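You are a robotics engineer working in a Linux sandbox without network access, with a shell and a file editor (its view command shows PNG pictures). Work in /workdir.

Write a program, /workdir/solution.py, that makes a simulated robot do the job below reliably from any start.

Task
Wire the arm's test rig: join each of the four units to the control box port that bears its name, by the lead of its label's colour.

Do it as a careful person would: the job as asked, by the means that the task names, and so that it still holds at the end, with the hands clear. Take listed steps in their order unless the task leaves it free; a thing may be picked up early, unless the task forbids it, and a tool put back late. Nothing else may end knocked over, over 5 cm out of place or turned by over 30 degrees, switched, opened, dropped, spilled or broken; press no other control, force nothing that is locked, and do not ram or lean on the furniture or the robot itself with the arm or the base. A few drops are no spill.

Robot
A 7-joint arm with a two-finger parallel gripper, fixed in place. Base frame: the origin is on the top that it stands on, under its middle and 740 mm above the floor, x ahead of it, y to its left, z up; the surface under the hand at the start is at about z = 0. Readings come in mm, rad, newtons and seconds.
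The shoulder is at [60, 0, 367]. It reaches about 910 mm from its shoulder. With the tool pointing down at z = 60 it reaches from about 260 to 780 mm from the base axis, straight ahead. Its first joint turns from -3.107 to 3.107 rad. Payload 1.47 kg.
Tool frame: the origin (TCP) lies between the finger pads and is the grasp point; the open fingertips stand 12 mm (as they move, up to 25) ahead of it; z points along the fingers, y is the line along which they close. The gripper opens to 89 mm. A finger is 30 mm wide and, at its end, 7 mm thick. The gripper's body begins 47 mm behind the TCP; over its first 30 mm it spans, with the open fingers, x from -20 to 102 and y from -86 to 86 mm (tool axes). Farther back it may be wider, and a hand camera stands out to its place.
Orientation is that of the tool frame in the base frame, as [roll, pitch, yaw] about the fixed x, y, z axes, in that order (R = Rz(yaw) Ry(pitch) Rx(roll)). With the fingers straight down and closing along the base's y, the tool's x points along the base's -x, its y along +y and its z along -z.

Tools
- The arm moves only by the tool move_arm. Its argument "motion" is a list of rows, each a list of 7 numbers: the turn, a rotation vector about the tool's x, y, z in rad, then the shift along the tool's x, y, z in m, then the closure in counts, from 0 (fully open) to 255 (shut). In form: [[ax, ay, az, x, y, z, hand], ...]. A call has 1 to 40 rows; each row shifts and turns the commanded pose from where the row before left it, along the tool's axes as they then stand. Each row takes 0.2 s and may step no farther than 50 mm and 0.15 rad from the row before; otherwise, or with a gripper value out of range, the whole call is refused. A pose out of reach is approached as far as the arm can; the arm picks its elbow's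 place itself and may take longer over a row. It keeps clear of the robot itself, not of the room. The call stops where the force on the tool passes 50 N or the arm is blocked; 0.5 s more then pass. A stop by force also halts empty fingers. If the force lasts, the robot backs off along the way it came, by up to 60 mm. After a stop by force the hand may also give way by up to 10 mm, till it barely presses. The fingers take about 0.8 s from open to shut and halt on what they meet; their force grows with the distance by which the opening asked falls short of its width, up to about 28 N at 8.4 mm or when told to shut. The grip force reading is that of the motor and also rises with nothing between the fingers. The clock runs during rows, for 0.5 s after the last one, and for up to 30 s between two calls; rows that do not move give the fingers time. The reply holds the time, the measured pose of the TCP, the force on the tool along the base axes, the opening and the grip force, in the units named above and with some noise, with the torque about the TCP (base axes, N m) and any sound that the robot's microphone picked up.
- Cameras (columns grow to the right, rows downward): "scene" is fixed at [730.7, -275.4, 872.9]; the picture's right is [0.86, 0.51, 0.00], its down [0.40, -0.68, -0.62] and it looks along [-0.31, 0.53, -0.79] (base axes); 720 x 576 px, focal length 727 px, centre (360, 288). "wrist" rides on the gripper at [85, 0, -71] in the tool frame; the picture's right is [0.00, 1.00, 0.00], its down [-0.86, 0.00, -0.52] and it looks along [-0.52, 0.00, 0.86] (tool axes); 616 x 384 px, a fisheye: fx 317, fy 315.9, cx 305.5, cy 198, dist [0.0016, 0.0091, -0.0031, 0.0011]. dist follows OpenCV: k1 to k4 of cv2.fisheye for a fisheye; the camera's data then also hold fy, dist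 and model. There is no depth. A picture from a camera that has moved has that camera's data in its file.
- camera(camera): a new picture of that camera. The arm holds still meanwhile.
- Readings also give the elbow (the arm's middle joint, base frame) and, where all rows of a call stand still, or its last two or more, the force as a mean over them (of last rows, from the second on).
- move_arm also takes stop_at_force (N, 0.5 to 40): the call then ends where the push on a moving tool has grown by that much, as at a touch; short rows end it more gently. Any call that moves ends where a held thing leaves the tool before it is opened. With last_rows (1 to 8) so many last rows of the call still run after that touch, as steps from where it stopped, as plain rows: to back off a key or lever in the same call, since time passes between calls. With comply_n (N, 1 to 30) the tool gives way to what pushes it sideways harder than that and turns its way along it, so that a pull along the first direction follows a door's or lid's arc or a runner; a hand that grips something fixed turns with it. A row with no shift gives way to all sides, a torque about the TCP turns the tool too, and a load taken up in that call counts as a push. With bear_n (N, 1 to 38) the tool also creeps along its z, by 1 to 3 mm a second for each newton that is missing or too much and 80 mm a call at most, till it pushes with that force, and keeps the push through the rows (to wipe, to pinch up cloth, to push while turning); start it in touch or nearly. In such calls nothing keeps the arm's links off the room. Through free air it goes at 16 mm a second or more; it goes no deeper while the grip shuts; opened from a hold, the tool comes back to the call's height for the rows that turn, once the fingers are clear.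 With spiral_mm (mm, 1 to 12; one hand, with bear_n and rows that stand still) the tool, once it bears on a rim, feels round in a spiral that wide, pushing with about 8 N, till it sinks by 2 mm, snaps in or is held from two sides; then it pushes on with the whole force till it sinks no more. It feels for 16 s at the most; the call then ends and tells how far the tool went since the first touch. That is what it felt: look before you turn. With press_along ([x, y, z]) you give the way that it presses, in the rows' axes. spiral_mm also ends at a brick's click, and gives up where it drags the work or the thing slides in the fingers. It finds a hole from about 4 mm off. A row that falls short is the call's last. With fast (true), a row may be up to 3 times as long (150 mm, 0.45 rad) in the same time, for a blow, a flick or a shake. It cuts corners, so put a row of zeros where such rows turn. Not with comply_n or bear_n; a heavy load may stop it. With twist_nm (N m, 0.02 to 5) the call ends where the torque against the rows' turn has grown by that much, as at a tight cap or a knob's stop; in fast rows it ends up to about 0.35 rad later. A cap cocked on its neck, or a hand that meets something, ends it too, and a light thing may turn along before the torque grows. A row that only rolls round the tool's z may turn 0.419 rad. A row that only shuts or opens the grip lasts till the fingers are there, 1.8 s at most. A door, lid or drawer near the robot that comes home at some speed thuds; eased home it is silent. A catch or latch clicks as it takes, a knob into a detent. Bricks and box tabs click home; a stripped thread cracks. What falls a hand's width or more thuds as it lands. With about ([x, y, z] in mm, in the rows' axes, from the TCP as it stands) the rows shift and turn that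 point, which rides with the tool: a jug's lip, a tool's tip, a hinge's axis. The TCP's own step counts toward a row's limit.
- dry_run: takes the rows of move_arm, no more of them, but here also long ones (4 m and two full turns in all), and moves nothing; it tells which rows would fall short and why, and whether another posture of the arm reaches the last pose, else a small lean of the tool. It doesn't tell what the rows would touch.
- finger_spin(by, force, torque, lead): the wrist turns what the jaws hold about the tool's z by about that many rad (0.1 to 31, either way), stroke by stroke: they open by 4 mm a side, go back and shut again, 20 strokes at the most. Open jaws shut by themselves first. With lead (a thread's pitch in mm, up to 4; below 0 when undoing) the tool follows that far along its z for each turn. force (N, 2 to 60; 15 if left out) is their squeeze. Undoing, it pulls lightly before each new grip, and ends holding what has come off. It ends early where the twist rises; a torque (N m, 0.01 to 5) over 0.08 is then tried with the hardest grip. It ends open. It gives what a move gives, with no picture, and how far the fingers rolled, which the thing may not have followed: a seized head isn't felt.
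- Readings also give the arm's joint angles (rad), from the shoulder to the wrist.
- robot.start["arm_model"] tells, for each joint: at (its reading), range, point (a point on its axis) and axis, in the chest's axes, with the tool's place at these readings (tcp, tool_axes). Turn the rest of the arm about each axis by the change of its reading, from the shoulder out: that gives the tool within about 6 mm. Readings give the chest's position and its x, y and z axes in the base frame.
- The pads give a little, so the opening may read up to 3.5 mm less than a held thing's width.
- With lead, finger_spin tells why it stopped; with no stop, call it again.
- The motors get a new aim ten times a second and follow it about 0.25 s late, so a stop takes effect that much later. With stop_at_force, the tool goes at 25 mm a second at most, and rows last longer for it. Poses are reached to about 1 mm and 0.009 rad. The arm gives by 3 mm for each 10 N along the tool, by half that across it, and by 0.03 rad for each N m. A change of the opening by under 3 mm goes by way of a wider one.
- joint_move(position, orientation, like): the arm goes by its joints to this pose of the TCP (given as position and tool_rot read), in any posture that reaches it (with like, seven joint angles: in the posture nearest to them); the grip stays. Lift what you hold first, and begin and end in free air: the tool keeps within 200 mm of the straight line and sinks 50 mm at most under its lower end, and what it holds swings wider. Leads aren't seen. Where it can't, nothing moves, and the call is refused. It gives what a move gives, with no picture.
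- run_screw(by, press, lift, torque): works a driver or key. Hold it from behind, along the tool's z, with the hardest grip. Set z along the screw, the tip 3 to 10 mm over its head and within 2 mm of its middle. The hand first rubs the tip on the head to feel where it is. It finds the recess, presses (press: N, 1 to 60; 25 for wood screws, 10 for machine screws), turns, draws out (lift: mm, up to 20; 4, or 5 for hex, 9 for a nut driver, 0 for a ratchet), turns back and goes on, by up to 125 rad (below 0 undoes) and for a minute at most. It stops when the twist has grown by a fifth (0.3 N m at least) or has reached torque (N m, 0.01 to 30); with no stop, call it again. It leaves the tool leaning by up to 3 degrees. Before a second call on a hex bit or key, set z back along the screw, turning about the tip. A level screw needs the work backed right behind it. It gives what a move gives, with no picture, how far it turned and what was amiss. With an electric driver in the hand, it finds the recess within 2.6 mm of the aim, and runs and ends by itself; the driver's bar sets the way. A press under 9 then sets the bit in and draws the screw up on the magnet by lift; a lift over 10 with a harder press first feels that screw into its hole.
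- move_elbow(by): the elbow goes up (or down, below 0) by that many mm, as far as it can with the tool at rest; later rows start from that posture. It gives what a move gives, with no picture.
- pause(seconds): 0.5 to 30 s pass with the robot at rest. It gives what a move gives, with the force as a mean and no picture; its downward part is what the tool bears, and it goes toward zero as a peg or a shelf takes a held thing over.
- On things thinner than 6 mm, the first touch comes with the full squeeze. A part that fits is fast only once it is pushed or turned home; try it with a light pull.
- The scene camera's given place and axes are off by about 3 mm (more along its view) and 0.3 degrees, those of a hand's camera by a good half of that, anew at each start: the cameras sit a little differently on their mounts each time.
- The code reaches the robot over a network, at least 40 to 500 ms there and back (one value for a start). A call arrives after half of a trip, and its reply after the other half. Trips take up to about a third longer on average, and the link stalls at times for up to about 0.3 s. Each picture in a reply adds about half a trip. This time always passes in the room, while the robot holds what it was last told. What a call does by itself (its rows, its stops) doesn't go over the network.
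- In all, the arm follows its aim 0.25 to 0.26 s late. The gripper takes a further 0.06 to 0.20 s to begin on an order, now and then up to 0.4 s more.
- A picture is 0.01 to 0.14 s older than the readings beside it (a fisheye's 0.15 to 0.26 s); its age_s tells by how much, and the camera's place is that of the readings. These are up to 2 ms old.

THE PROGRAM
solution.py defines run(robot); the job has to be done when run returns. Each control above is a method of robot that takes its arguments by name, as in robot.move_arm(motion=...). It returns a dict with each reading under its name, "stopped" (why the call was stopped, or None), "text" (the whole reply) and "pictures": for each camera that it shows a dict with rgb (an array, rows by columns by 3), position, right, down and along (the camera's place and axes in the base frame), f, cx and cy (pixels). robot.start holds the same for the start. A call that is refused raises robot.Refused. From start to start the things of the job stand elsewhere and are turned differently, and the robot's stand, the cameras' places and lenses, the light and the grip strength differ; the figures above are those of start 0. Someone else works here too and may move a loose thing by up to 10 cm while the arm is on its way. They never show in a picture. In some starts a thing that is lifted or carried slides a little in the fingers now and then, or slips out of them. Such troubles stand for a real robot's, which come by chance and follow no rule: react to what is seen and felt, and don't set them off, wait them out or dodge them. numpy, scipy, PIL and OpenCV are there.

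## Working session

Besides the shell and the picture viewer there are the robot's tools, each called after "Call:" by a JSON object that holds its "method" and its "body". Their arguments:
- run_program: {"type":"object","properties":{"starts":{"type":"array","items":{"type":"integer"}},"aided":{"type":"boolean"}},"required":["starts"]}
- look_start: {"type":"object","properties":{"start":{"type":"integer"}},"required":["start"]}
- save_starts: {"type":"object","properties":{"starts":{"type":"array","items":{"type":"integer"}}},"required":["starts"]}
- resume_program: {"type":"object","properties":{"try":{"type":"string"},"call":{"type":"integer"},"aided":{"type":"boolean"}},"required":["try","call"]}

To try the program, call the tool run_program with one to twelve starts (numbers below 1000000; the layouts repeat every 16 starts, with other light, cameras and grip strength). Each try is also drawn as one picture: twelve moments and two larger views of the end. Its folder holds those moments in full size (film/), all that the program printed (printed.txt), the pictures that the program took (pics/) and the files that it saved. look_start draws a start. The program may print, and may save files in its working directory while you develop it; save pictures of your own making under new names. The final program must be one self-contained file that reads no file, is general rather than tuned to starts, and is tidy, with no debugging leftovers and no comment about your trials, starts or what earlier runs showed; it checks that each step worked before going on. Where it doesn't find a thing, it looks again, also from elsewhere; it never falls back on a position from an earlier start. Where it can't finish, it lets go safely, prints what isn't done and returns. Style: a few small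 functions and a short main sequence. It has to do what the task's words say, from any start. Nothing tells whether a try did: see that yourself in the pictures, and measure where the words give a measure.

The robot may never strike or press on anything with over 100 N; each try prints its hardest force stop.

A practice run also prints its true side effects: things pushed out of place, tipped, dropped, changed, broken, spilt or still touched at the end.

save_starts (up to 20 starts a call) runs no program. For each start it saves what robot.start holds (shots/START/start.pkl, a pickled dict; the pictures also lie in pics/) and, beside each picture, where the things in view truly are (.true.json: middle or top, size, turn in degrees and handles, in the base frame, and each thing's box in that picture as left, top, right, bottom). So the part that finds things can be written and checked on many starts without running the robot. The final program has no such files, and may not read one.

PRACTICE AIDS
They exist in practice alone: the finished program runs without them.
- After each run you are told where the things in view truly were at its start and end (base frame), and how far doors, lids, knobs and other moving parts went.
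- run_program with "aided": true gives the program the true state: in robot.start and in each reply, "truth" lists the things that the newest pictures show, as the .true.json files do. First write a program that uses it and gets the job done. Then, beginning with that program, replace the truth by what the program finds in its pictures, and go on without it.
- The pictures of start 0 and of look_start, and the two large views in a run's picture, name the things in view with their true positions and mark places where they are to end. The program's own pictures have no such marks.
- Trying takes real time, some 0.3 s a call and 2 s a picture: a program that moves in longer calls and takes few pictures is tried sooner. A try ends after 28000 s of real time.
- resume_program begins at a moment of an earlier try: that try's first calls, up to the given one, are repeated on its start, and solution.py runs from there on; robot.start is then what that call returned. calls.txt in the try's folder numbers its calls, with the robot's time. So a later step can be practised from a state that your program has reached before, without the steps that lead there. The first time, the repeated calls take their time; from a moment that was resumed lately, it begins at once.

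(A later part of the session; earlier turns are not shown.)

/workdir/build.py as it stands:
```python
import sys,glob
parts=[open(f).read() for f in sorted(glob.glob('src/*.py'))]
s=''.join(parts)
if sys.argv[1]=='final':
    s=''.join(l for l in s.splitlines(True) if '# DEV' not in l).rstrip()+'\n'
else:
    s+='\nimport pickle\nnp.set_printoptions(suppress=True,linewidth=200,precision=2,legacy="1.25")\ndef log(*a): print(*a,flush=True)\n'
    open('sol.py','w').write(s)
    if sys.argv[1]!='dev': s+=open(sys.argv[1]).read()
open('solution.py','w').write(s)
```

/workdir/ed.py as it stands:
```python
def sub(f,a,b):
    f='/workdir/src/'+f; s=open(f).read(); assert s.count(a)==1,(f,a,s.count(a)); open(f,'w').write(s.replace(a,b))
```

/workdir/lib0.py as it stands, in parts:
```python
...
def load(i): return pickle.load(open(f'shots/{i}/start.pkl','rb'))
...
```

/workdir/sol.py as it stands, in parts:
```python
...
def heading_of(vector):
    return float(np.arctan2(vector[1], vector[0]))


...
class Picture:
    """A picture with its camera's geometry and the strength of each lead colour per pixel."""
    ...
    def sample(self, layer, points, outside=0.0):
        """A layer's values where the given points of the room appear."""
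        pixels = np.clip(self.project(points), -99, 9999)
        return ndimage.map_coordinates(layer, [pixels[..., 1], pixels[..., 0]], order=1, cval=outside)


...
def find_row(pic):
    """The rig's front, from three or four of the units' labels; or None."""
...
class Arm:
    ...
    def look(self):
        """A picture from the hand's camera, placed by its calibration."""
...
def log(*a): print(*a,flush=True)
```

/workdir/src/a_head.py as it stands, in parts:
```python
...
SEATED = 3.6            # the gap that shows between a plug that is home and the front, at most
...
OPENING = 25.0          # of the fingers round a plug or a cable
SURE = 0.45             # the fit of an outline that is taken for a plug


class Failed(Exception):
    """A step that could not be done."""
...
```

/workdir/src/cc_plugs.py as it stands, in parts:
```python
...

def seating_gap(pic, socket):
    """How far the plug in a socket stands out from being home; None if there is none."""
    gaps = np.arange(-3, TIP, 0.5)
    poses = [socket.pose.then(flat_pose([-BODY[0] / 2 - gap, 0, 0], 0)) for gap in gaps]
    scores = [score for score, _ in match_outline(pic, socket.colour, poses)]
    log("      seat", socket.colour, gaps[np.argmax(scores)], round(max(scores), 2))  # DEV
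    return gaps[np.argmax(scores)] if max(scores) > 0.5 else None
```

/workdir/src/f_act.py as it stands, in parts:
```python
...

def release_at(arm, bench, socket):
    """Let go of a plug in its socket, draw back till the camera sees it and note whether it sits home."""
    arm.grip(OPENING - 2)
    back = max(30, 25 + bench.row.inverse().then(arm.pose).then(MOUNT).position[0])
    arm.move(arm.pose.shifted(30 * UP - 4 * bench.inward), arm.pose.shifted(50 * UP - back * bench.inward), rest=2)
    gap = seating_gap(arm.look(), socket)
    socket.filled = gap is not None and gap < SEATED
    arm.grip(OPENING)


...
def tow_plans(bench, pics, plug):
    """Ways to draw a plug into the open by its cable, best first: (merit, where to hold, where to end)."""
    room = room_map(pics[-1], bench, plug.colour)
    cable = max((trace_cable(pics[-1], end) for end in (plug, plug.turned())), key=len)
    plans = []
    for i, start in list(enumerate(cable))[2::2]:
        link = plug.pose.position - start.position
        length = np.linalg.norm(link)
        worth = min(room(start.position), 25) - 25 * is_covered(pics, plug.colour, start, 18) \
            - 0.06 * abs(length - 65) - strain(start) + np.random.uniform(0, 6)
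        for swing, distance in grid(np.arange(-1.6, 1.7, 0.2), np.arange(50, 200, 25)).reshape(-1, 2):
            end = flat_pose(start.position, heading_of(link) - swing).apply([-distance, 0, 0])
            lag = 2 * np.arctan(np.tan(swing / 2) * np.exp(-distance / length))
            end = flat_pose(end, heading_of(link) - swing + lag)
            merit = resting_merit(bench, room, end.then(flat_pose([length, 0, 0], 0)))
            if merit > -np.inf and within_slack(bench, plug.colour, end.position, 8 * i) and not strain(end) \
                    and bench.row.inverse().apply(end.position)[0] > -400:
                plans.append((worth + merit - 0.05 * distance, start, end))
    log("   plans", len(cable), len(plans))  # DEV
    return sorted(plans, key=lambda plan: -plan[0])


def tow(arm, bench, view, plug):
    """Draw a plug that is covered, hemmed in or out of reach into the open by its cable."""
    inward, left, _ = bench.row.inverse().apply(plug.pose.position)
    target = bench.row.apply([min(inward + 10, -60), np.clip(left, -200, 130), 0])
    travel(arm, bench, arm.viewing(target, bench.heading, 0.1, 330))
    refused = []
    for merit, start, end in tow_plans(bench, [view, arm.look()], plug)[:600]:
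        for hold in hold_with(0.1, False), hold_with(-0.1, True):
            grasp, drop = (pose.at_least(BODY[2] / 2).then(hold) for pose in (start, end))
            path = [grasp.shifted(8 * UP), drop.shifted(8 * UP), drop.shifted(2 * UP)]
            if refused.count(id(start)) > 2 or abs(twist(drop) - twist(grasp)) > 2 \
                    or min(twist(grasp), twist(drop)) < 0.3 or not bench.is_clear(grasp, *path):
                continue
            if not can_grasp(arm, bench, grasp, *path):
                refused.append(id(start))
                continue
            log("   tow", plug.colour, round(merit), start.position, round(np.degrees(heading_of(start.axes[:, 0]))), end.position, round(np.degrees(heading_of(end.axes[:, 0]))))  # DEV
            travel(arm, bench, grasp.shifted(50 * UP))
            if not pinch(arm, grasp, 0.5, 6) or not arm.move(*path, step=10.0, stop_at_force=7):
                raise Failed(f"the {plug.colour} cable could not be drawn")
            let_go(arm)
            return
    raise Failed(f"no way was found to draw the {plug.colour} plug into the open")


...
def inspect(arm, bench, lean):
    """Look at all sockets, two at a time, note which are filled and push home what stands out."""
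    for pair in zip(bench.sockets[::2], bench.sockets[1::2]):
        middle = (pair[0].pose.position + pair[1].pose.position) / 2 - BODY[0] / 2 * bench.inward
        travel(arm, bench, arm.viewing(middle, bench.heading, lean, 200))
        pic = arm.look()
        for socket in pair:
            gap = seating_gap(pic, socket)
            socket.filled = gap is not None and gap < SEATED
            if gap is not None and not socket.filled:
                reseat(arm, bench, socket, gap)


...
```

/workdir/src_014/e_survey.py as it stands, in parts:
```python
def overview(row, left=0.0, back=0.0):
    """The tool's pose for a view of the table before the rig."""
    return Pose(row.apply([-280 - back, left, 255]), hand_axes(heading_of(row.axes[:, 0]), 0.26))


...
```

View /workdir/v/a.png

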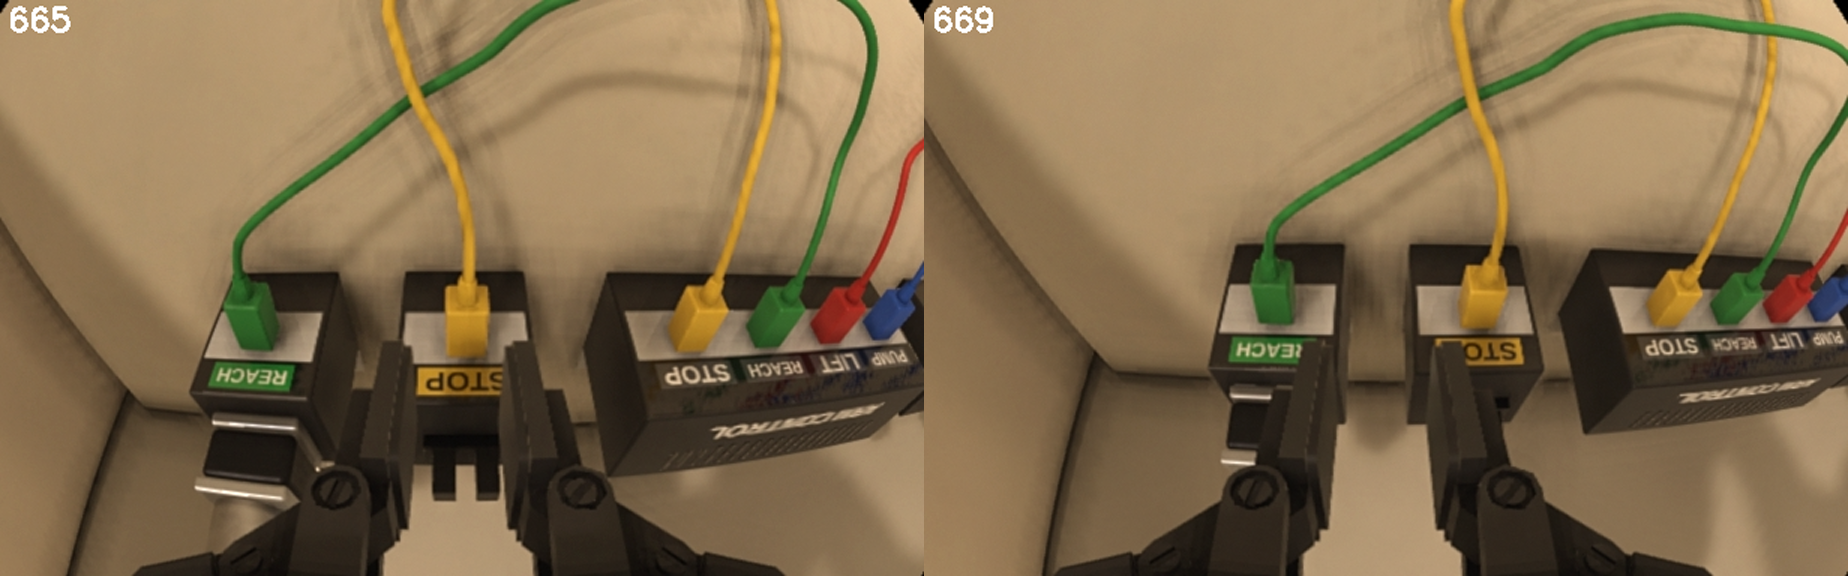

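```bash
cd /workdir; cp -r src src_018; cat > e1.py <<'EOF'
from ed import sub
sub('a_head.py', '''SURE = 0.45             # the fit of an outline that is taken for a plug
''', '''SURE = 0.45             # the fit of an outline that is taken for a plug
STRAIGHT = 0.62         # the fit of a plug that sits straight in its socket
''')
sub('cc_plugs.py', '''def seating_gap(pic, socket):
    """How far the plug in a socket stands out from being home; None if there is none."""''',
'''def seating(pic, socket):
    """How far a plug in a socket stands out from being home, and how well its outline fits there."""''')
sub('cc_plugs.py', '''    return gaps[np.argmax(scores)] if max(scores) > 0.5 else None
''', '''    return gaps[np.argmax(scores)], max(scores)
''')
sub('f_act.py', '''    gap = seating_gap(arm.look(), socket)
    socket.filled = gap is not None and gap < SEATED
''', '''    gap, score = seating(arm.look(), socket)
    socket.filled = score > SURE and gap < SEATED
''')
sub('f_act.py', '''    release_at(arm, bench, socket)
    if not socket.filled:
        raise Failed(f"the {plug.colour} plug did not stay home")
''', '''    release_at(arm, bench, socket)
    if not socket.filled:
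        inspect(arm, bench, 0.3)
    if not socket.filled:
        raise Failed(f"the {plug.colour} plug did not stay home")
''')
sub('f_act.py', '''    """Look at all sockets, two at a time, note which are filled and push home what stands out."""''',
 '''    """Look at all sockets, two at a time, note which are filled and push home what is out or askew."""''')
sub('f_act.py', '''            gap = seating_gap(pic, socket)
            socket.filled = gap is not None and gap < SEATED
            if gap is not None and not socket.filled:
''', '''            gap, score = seating(pic, socket)
            socket.filled = score > STRAIGHT and gap < SEATED
            if score > 0.35 and not socket.filled:
''')
sub('f_act.py', '''    """Ways to draw a plug into the open by its cable, best first: (merit, where to hold, where to end)."""''',
 '''    """Ways to draw a plug into the open by its cable, best first: where to hold it and where to end."""''')
sub('f_act.py', '''    return sorted(plans, key=lambda plan: -plan[0])
''', '''    return [plan[1:] for plan in sorted(plans, key=lambda plan: -plan[0])]
''')
sub('f_act.py', "for merit, start, end in tow_plans", "for start, end in tow_plans")
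sub('f_act.py', 'log("   tow", plug.colour, round(merit), ', 'log("   tow", plug.colour, ')
sub('e_survey.py', 'def overview(row', '# ---------------------------------------------------------------- surveying the rig\n\ndef overview(row')
EOF
python3 e1.py; grep -n seating_gap src/*.py; python3 build.py dev; for f in t?.py; do echo "== $f"; head -c 700 $f; done 2>/dev/null | head -120
```

```text
== t1.py
from lib0 import *; from mont import *; import json,os
S=sorted(map(int,os.listdir('shots')))
pts={}
for i in S:
  d=load(i)
  for cam in ('scene','wrist'):
    c=d['pictures'][cam]; im=c['rgb'].astype(float)
    med=np.median(im.reshape(-1,3),0)
    for t in json.load(open(f'shots/{i}/pics/000_{cam}.true.json'))['things']:
        if 'plug' in t['name']:
            u,v=np.round(proj(c,t['centre'])).astype(int)
            if 3<u<im.shape[1]-3 and 3<v<im.shape[0]-3:
                px=im[v-1:v+2,u-1:u+2].mean((0,1)); pts.setdefault((cam,t['name']),[]).append(np.r_[px,med])
for k,v in sorted(pts.items()):
    v=np.array(v); q=v[:,:3]/v[:,3:]; q=q/q.sum(1,keepdims=True)
    print(k,len(v),np.== t2.py
from sol import *; from lib0 import load; from mont import *; import os,time
ims=[]
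for i in sorted(map(int,os.listdir('shots'))):
    d=load(i); t=time.time(); p=Picture(d['pictures']['scene']); r=find_row(p); w=find_row(Picture(d['pictures']['wrist']))
    f=lambda r: None if r is None else (r[0].origin[:2].round().tolist(),round(float(np.degrees(r[0].heading)),1),round(r[1]),r[0].to_row([0,0,0])[:2].round().tolist())
    print(i,f(r),f(w),round(time.time()-t,2))
    if r and i in (3,8,10,13,22,29,46,41):
        p=Picture(d['pictures']['wrist' if i not in(46,41) else 'scene']); P=r[0].to_base(grid(np.arange(200,-550,-2.),np.arange(600,-500,-2.),[0]))[:,:,0]
        im=np.dstack([p.sample(== t3.py
from sol import *; from dv import *
ims=[]
for run,err in (('007_start13',[.41,-.18,-3.22,.19,-1.22,.48]),('007_start11',[1.15,1.2,-.62,-1.5,2.3,.4])):
 P=pics(run)
 for k in [list(P)[i] for i in (1,7)]:
  p=Picture(P[k]); p.pose=p.pose.then(Pose(np.array(err[:3]),Rotation.from_rotvec(np.array(err[3:])/500).as_matrix()))
  G=grid([140],np.arange(100,260,.4),np.arange(160,0,-.4))[0].transpose(1,0,2)
  im=np.dstack([p.sample(p.rgb[...,c],G) for c in range(3)]); im=np.clip(im*2,0,255).astype(np.uint8).copy()
  for l in range(100,260,10): cv2.line(im,(int((l-100)*2.5),0),(int((l-100)*2.5),400 if l==200 else 15),(255,255,0))
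  for l in range(0,160,10): cv2.line(im,(0,int((160-l)*2.5)),(400 if l==== t4.py
from sol import *; from dv import *; import time
P=pics('007_start13'); row=flat_pose([448.2,334.4,0],np.pi/2); p=Picture(P[list(P)[-1]]); err=[.41,-.18,-3.22,.19,-1.22,.48]
p.pose=p.pose.then(Pose(np.array(err[:3]),Rotation.from_rotvec(np.array(err[3:])/500).as_matrix()))
t=time.time(); im=cv2.resize(P[list(P)[-1]]['rgb'],None,fx=2,fy=2)
for c in COLOURS:
    for pl in find_plugs(p,row,c):
        tr=trace_cable(p,pl); print(len(tr),crowding([p],c,pl.pose,3))
        for q in tr: cv2.circle(im,tuple(np.int32(p.project(q.position)*2+.5)),2,(255,255,255),-1)
print(time.time()-t, len(HAND)); mont([im],1,'v/a.png')
== t5.py
from sol import *; from dv import *
P=pics('008_start0'); err=[-0.05,0.33,2.18,0.05,1.08,1.08]
E=Pose(np.array(err[:3]),Rotation.from_rotvec(np.array(err[3:])/500).as_matrix())
from lib0 import load
st=load(0); a=Pose(np.array(st['position']),Rotation.from_euler('xyz',st['tool_rot']).as_matrix()); mount=a.inverse().then(Picture(st['pictures']['wrist']).pose); print(mount)
ims=[]
last=sorted(P)[-3]
for i,h in ((48,[-7.08,0,23.64]),(73,[-5.52,0,22.83]),(last+0,[-6.17,0,23.12])):
    if i==last: i=[k for k in sorted(P)][-2]
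    p=Picture(P[i]); p.tool=p.pose.then(mount.inverse()); p.pose=p.pose.then(E)
    held=Pose(np.array(h),hand_axes(0,.26).T)
    for lay in (0,1):
        src=np.clip(P[i][== t6.py
from sol import *; from lib0 import load; from mont import mont
ims=[]
for i in [0,1,2,3,4,9,12,15]:
    st=load(i); w=st['pictures']['wrist']; im=np.asarray(w['rgb']); im=np.clip(im*(150/np.percentile(im,80)),0,255).astype(np.uint8)
    c=np.hstack([im[235:384,60:190],im[235:384,420:550]]); c=cv2.resize(c,None,fx=1.6,fy=1.6,interpolation=cv2.INTER_CUBIC)
    for x in (30,170,246,386): cv2.line(c,(x,0),(x,300),(0,255,0),1)
    for y in (25,190): cv2.line(c,(0,y),(600,y),(0,255,0),1)
    cv2.putText(c,str(i),(5,20),0,.7,(255,0,0),2); ims.append(c); print(i,st['grip_width'])
mont(ims,4,'v/a.png')
== t7.py
from sol import *; from dv import *; import sys,time
import sol
for run,c in (('012_start1',[451.1,335.8]),('012_start2',[448.8,335.1]),('012_start4',[449,335]),('012_start3',[450,335])):
    P=pics(run); ks=sorted(P); ps=[Picture(P[k]) for k in ks[2:7]]
    row,socks,err=place_sockets(ps,flat_pose([*c,0],np.pi/2))
    for p in ps: p.pose=p.given.then(err)
    assign_colours(ps,socks)
for k in (ks[17],ks[22],ks[-13],ks[-12],ks[-6]):
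    p=Picture(P[k]); p.pose=p.given.then(err); t=time.time(); f=find_plugs(p,row,'blue',2); print(k,time.time()-t,[(q.pose.position,len(trace_cable(p,q))) for q in f])
== t8.py
from lib0 import *
from mont import mont
import sol
ims=[]
for i in range(16):
    s=load(i); c=s['pictures']['scene']
    pic=sol.Picture(c); row=sol.find_row(pic)
    if row is None: print(i,'none'); continue
    c={k:(np.array(v) if isinstance(v,list) else v) for k,v in c.items()}
    im=plane(c,row.position+[0,0,5],-row.axes[:,1],-row.axes[:,0],(-400,400),(-40,440),0.6)
    im=np.clip(im*(170/np.percentile(im,80)),0,255).astype(np.uint8).copy()
    def px(p):
        l=row.inverse().apply(p); return (int((400-l[1])*.6),int((40-l[0])*.6))
    for l,col in zip((255,165,66,22,-22,-66,-165,-255),((255,0,0),(0,0,255),(0,0,255),(255,0,0),(0,160,0),(255,255,0),(255,255,0),(0,160,0))):
        c
```

Call:
{"method": "save_starts", "body": {"starts": [3000,3001,3002,3003,3004,3005,3006,3007,3008,3009,3010,3011,3012,3013,3014,3015,3016,3017,3018,3019]}}

```text
shots/3000: start.pkl, pics/000_scene.true.json, pics/000_wrist.true.json
shots/3001: start.pkl, pics/000_scene.true.json, pics/000_wrist.true.json
shots/3002: start.pkl, pics/000_scene.true.json, pics/000_wrist.true.json
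shots/3003: start.pkl, pics/000_scene.true.json, pics/000_wrist.true.json
shots/3004: start.pkl, pics/000_scene.true.json, pics/000_wrist.true.json
shots/3005: start.pkl, pics/000_scene.true.json, pics/000_wrist.true.json
shots/3006: start.pkl, pics/000_scene.true.json, pics/000_wrist.true.json
shots/3007: start.pkl, pics/000_scene.true.json, pics/000_wrist.true.json
shots/3008: start.pkl, pics/000_scene.true.json, pics/000_wrist.true.json
shots/3009: start.pkl, pics/000_scene.true.json, pics/000_wrist.true.json
shots/3010: start.pkl, pics/000_scene.true.json, pics/000_wrist.true.json
shots/3011: start.pkl, pics/000_scene.true.json, pics/000_wrist.true.json
shots/3012: start.pkl, pics/000_scene.true.json, pics/000_wrist.true.json
shots/3013: start.pkl, pics/000_scene.true.json, pics/000_wrist.true.json
shots/3014: start.pkl, pics/000_scene.true.json, pics/000_wrist.true.json
shots/3015: start.pkl, pics/000_scene.true.json, pics/000_wrist.true.json
shots/3016: start.pkl, pics/000_scene.true.json, pics/000_wrist.true.json
shots/3017: start.pkl, pics/000_scene.true.json, pics/000_wrist.true.json
shots/3018: start.pkl, pics/000_scene.true.json, pics/000_wrist.true.json
shots/3019: start.pkl, pics/000_scene.true.json, pics/000_wrist.true.json
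```

Call:
{"method": "save_starts", "body": {"starts": [700020,700021,700022,700023,700024,700025,700026,700027,700028,700029,700030,700031,700032,700033,700034,700035,700036,700037,700038,700039]}}

```text
shots/700020: start.pkl, pics/000_scene.true.json, pics/000_wrist.true.json
shots/700021: start.pkl, pics/000_scene.true.json, pics/000_wrist.true.json
shots/700022: start.pkl, pics/000_scene.true.json, pics/000_wrist.true.json
shots/700023: start.pkl, pics/000_scene.true.json, pics/000_wrist.true.json
shots/700024: start.pkl, pics/000_scene.true.json, pics/000_wrist.true.json
shots/700025: start.pkl, pics/000_scene.true.json, pics/000_wrist.true.json
shots/700026: start.pkl, pics/000_scene.true.json, pics/000_wrist.true.json
shots/700027: start.pkl, pics/000_scene.true.json, pics/000_wrist.true.json
shots/700028: start.pkl, pics/000_scene.true.json, pics/000_wrist.true.json
shots/700029: start.pkl, pics/000_scene.true.json, pics/000_wrist.true.json
shots/700030: start.pkl, pics/000_scene.true.json, pics/000_wrist.true.json
shots/700031: start.pkl, pics/000_scene.true.json, pics/000_wrist.true.json
shots/700032: start.pkl, pics/000_scene.true.json, pics/000_wrist.true.json
shots/700033: start.pkl, pics/000_scene.true.json, pics/000_wrist.true.json
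shots/700034: start.pkl, pics/000_scene.true.json, pics/000_wrist.true.json
shots/700035: start.pkl, pics/000_scene.true.json, pics/000_wrist.true.json
shots/700036: start.pkl, pics/000_scene.true.json, pics/000_wrist.true.json
shots/700037: start.pkl, pics/000_scene.true.json, pics/000_wrist.true.json
shots/700038: start.pkl, pics/000_scene.true.json, pics/000_wrist.true.json
shots/700039: start.pkl, pics/000_scene.true.json, pics/000_wrist.true.json
```

```bash
cd /workdir; grep -n "STRAIGHT\|seating" src/*.py | cut -c1-170; python3 build.py dev; cat > t9.py <<'EOF'
from lib0 import load
import sol, os, json, numpy as np
S=[i for i in sorted(map(int,os.listdir('shots'))) if i>=3000]
for i in S:
    d=load(i); p=sol.Picture(d['pictures']['scene']); r=sol.find_row(p)
    w=sol.Picture(d['pictures']['wrist'])
    st={}
    for t in json.load(open(f'shots/{i}/pics/000_wrist.true.json'))['things']:
        if 'plug' in t['name']:
            c=t['name'].split()[0]
            st[c[0]]=round(max(st.get(c[0],0),float(w.sample(w.colour[c],np.array([t['centre']],float))[0])),2)
    print(i,i%16,None if r is None else (r.position[:2].round().tolist(),round(float(np.degrees(sol.heading_of(r.axes[:,0]))),1)),'bright',round(float(np.percentile(w.grey,70))),st)
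EOF
python3 t9.py
```

```text
src/a_head.py:34:STRAIGHT = 0.62         # the fit of a plug that sits straight in its socket
src/cc_plugs.py:133:def seating(pic, socket):
src/f_act.py:111:    gap, score = seating(arm.look(), socket)
src/f_act.py:246:            gap, score = seating(pic, socket)
src/f_act.py:247:            socket.filled = score > STRAIGHT and gap < SEATED
3000 8 ([451.0, 337.0], 90.1) bright 162 {'r': 0.87, 'b': 0, 'y': 0.88, 'g': 0.88}
3001 9 ([346.0, -454.0], 0.5) bright 108 {'r': 0.97, 'b': 0.93, 'y': 0.87, 'g': 0.92}
3002 10 ([446.0, 345.0], 90.1) bright 138 {'r': 0.82, 'b': 0, 'y': 0.87, 'g': 0.86}
3003 11 ([448.0, 240.0], 90.2) bright 140 {'r': 0.79, 'b': 0.85, 'y': 0.75, 'g': 0.75}
3004 12 ([452.0, 335.0], 90.7) bright 135 {'r': 0.84, 'b': 0.86, 'y': 0.82, 'g': 0.82}
3005 13 ([443.0, 340.0], 89.8) bright 122 {'r': 0.85, 'b': 0, 'y': 0.84, 'g': 0.86}
3006 14 ([553.0, -11.0], 45.1) bright 118 {'r': 0.73, 'b': 0.71, 'y': 0.79, 'g': 0.83}
3007 15 ([444.0, 336.0], 89.1) bright 141 {'r': 0.95, 'b': 0.94, 'y': 0.87, 'g': 1.0}
3008 0 ([496.0, 337.0], 90.3) bright 152 {'r': 0.95, 'b': 0.92, 'y': 0.88, 'g': 0.94}
3009 1 ([450.0, 342.0], 89.6) bright 143 {'r': 1.0, 'b': 0, 'y': 0.91, 'g': 0.98}
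3010 2 None bright 136 {'r': 0.98, 'b': 0, 'y': 0.89, 'g': 0.93}
3011 3 ([448.0, 347.0], 90.1) bright 144 {'r': 0.94, 'b': 0.91, 'y': 0.86, 'g': 0.92}
3012 4 ([450.0, 330.0], 89.7) bright 113 {'r': 0.89, 'b': 0, 'y': 0.86, 'g': 0.83}
3013 5 ([439.0, 342.0], 90.0) bright 169 {'r': 0.88, 'b': 0.87, 'y': 0.87, 'g': 0.8}
3014 6 ([240.0, -444.0], -0.2) bright 128 {'r': 0.92, 'b': 0.94, 'y': 0.9, 'g': 0.94}
3015 7 ([442.0, 355.0], 89.8) bright 106 {'r': 1.0, 'b': 0.97, 'y': 0.81, 'g': 0.99}
3016 8 ([454.0, 342.0], 90.0) bright 157 {'r': 0.93, 'b': 0, 'y': 0.9, 'g': 0.94}
3017 9 ([338.0, -448.0], -0.4) bright 141 {'r': 0.99, 'b': 0.93, 'y': 0.89, 'g': 0.93}
3018 10 ([450.0, 342.0], 89.5) bright 132 {'r': 0.83, 'b': 0, 'y': 0.92, 'g': 0.92}
3019 11 ([446.0, 237.0], 90.2) bright 160 {'r': 0.86, 'b': 0, 'y': 0.88, 'g': 0.9}
700020 4 ([451.0, 338.0], 90.4) bright 123 {'r': 0.84, 'b': 0, 'y': 0.84, 'g': 0.9}
700021 5 ([447.0, 332.0], 90.0) bright 145 {'r': 0.82, 'b': 0, 'y': 0.86, 'g': 0.79}
700022 6 ([233.0, -440.0], -0.3) bright 119 {'r': 0.94, 'b': 0.93, 'y': 0, 'g': 0.87}
700023 7 ([454.0, 339.0], 90.3) bright 133 {'r': 0.87, 'b': 0, 'y': 0.85, 'g': 0.93}
700024 8 ([453.0, 342.0], 89.6) bright 135 {'r': 0.94, 'b': 0.9, 'y': 0.89, 'g': 0.91}
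700025 9 ([334.0, -495.0], -0.2) bright 119 {'r': 0.9, 'b': 0.91, 'y': 0.79, 'g': 0.85}
700026 10 ([445.0, 339.0], 90.2) bright 127 {'r': 0.82, 'b': 0, 'y': 0.87, 'g': 0.91}
700027 11 ([449.0, 233.0], 89.8) bright 124 {'r': 0.97, 'b': 0.98, 'y': 0.92, 'g': 0.98}
700028 12 ([449.0, 333.0], 90.9) bright 150 {'r': 0.87, 'b': 0.79, 'y': 0.71, 'g': 0.72}
700029 13 ([451.0, 354.0], 90.0) bright 133 {'r': 0.94, 'b': 0, 'y': 0.85, 'g': 0.96}
700030 14 ([563.0, -1.0], 45.6) bright 128 {'r': 0.94, 'b': 0.9, 'y': 0.85, 'g': 0.9}
700031 15 ([503.0, 354.0], 90.2) bright 169 {'r': 0.95, 'b': 0.91, 'y': 0.86, 'g': 0.89}
700032 0 ([492.0, 341.0], 90.0) bright 141 {'r': 0.95, 'b': 0.94, 'y': 0.88, 'g': 0.99}
700033 1 ([496.0, 334.0], 90.0) bright 123 {'r': 0.99, 'b': 0, 'y': 0.92, 'g': 0.99}
700034 2 ([445.0, 332.0], 90.3) bright 135 {'r': 0.74, 'b': 0.86, 'y': 0.78, 'g': 0.76}
700035 3 ([448.0, 337.0], 89.5) bright 150 {'r': 0.92, 'b': 0.9, 'y': 0.92, 'g': 0.95}
700036 4 ([495.0, 338.0], 89.7) bright 118 {'r': 0.67, 'b': 0.85, 'y': 0.95, 'g': 0.7}
700037 5 ([495.0, 329.0], 89.9) bright 162 {'r': 0.95, 'b': 0, 'y': 0.9, 'g': 0.95}
700038 6 ([239.0, -450.0], 0.0) bright 149 {'r': 0.99, 'b': 0.92, 'y': 0.89, 'g': 0.96}
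700039 7 ([451.0, 341.0], 89.6) bright 126 {'r': 0.92, 'b': 0, 'y': 0.79, 'g': 0.94}
```

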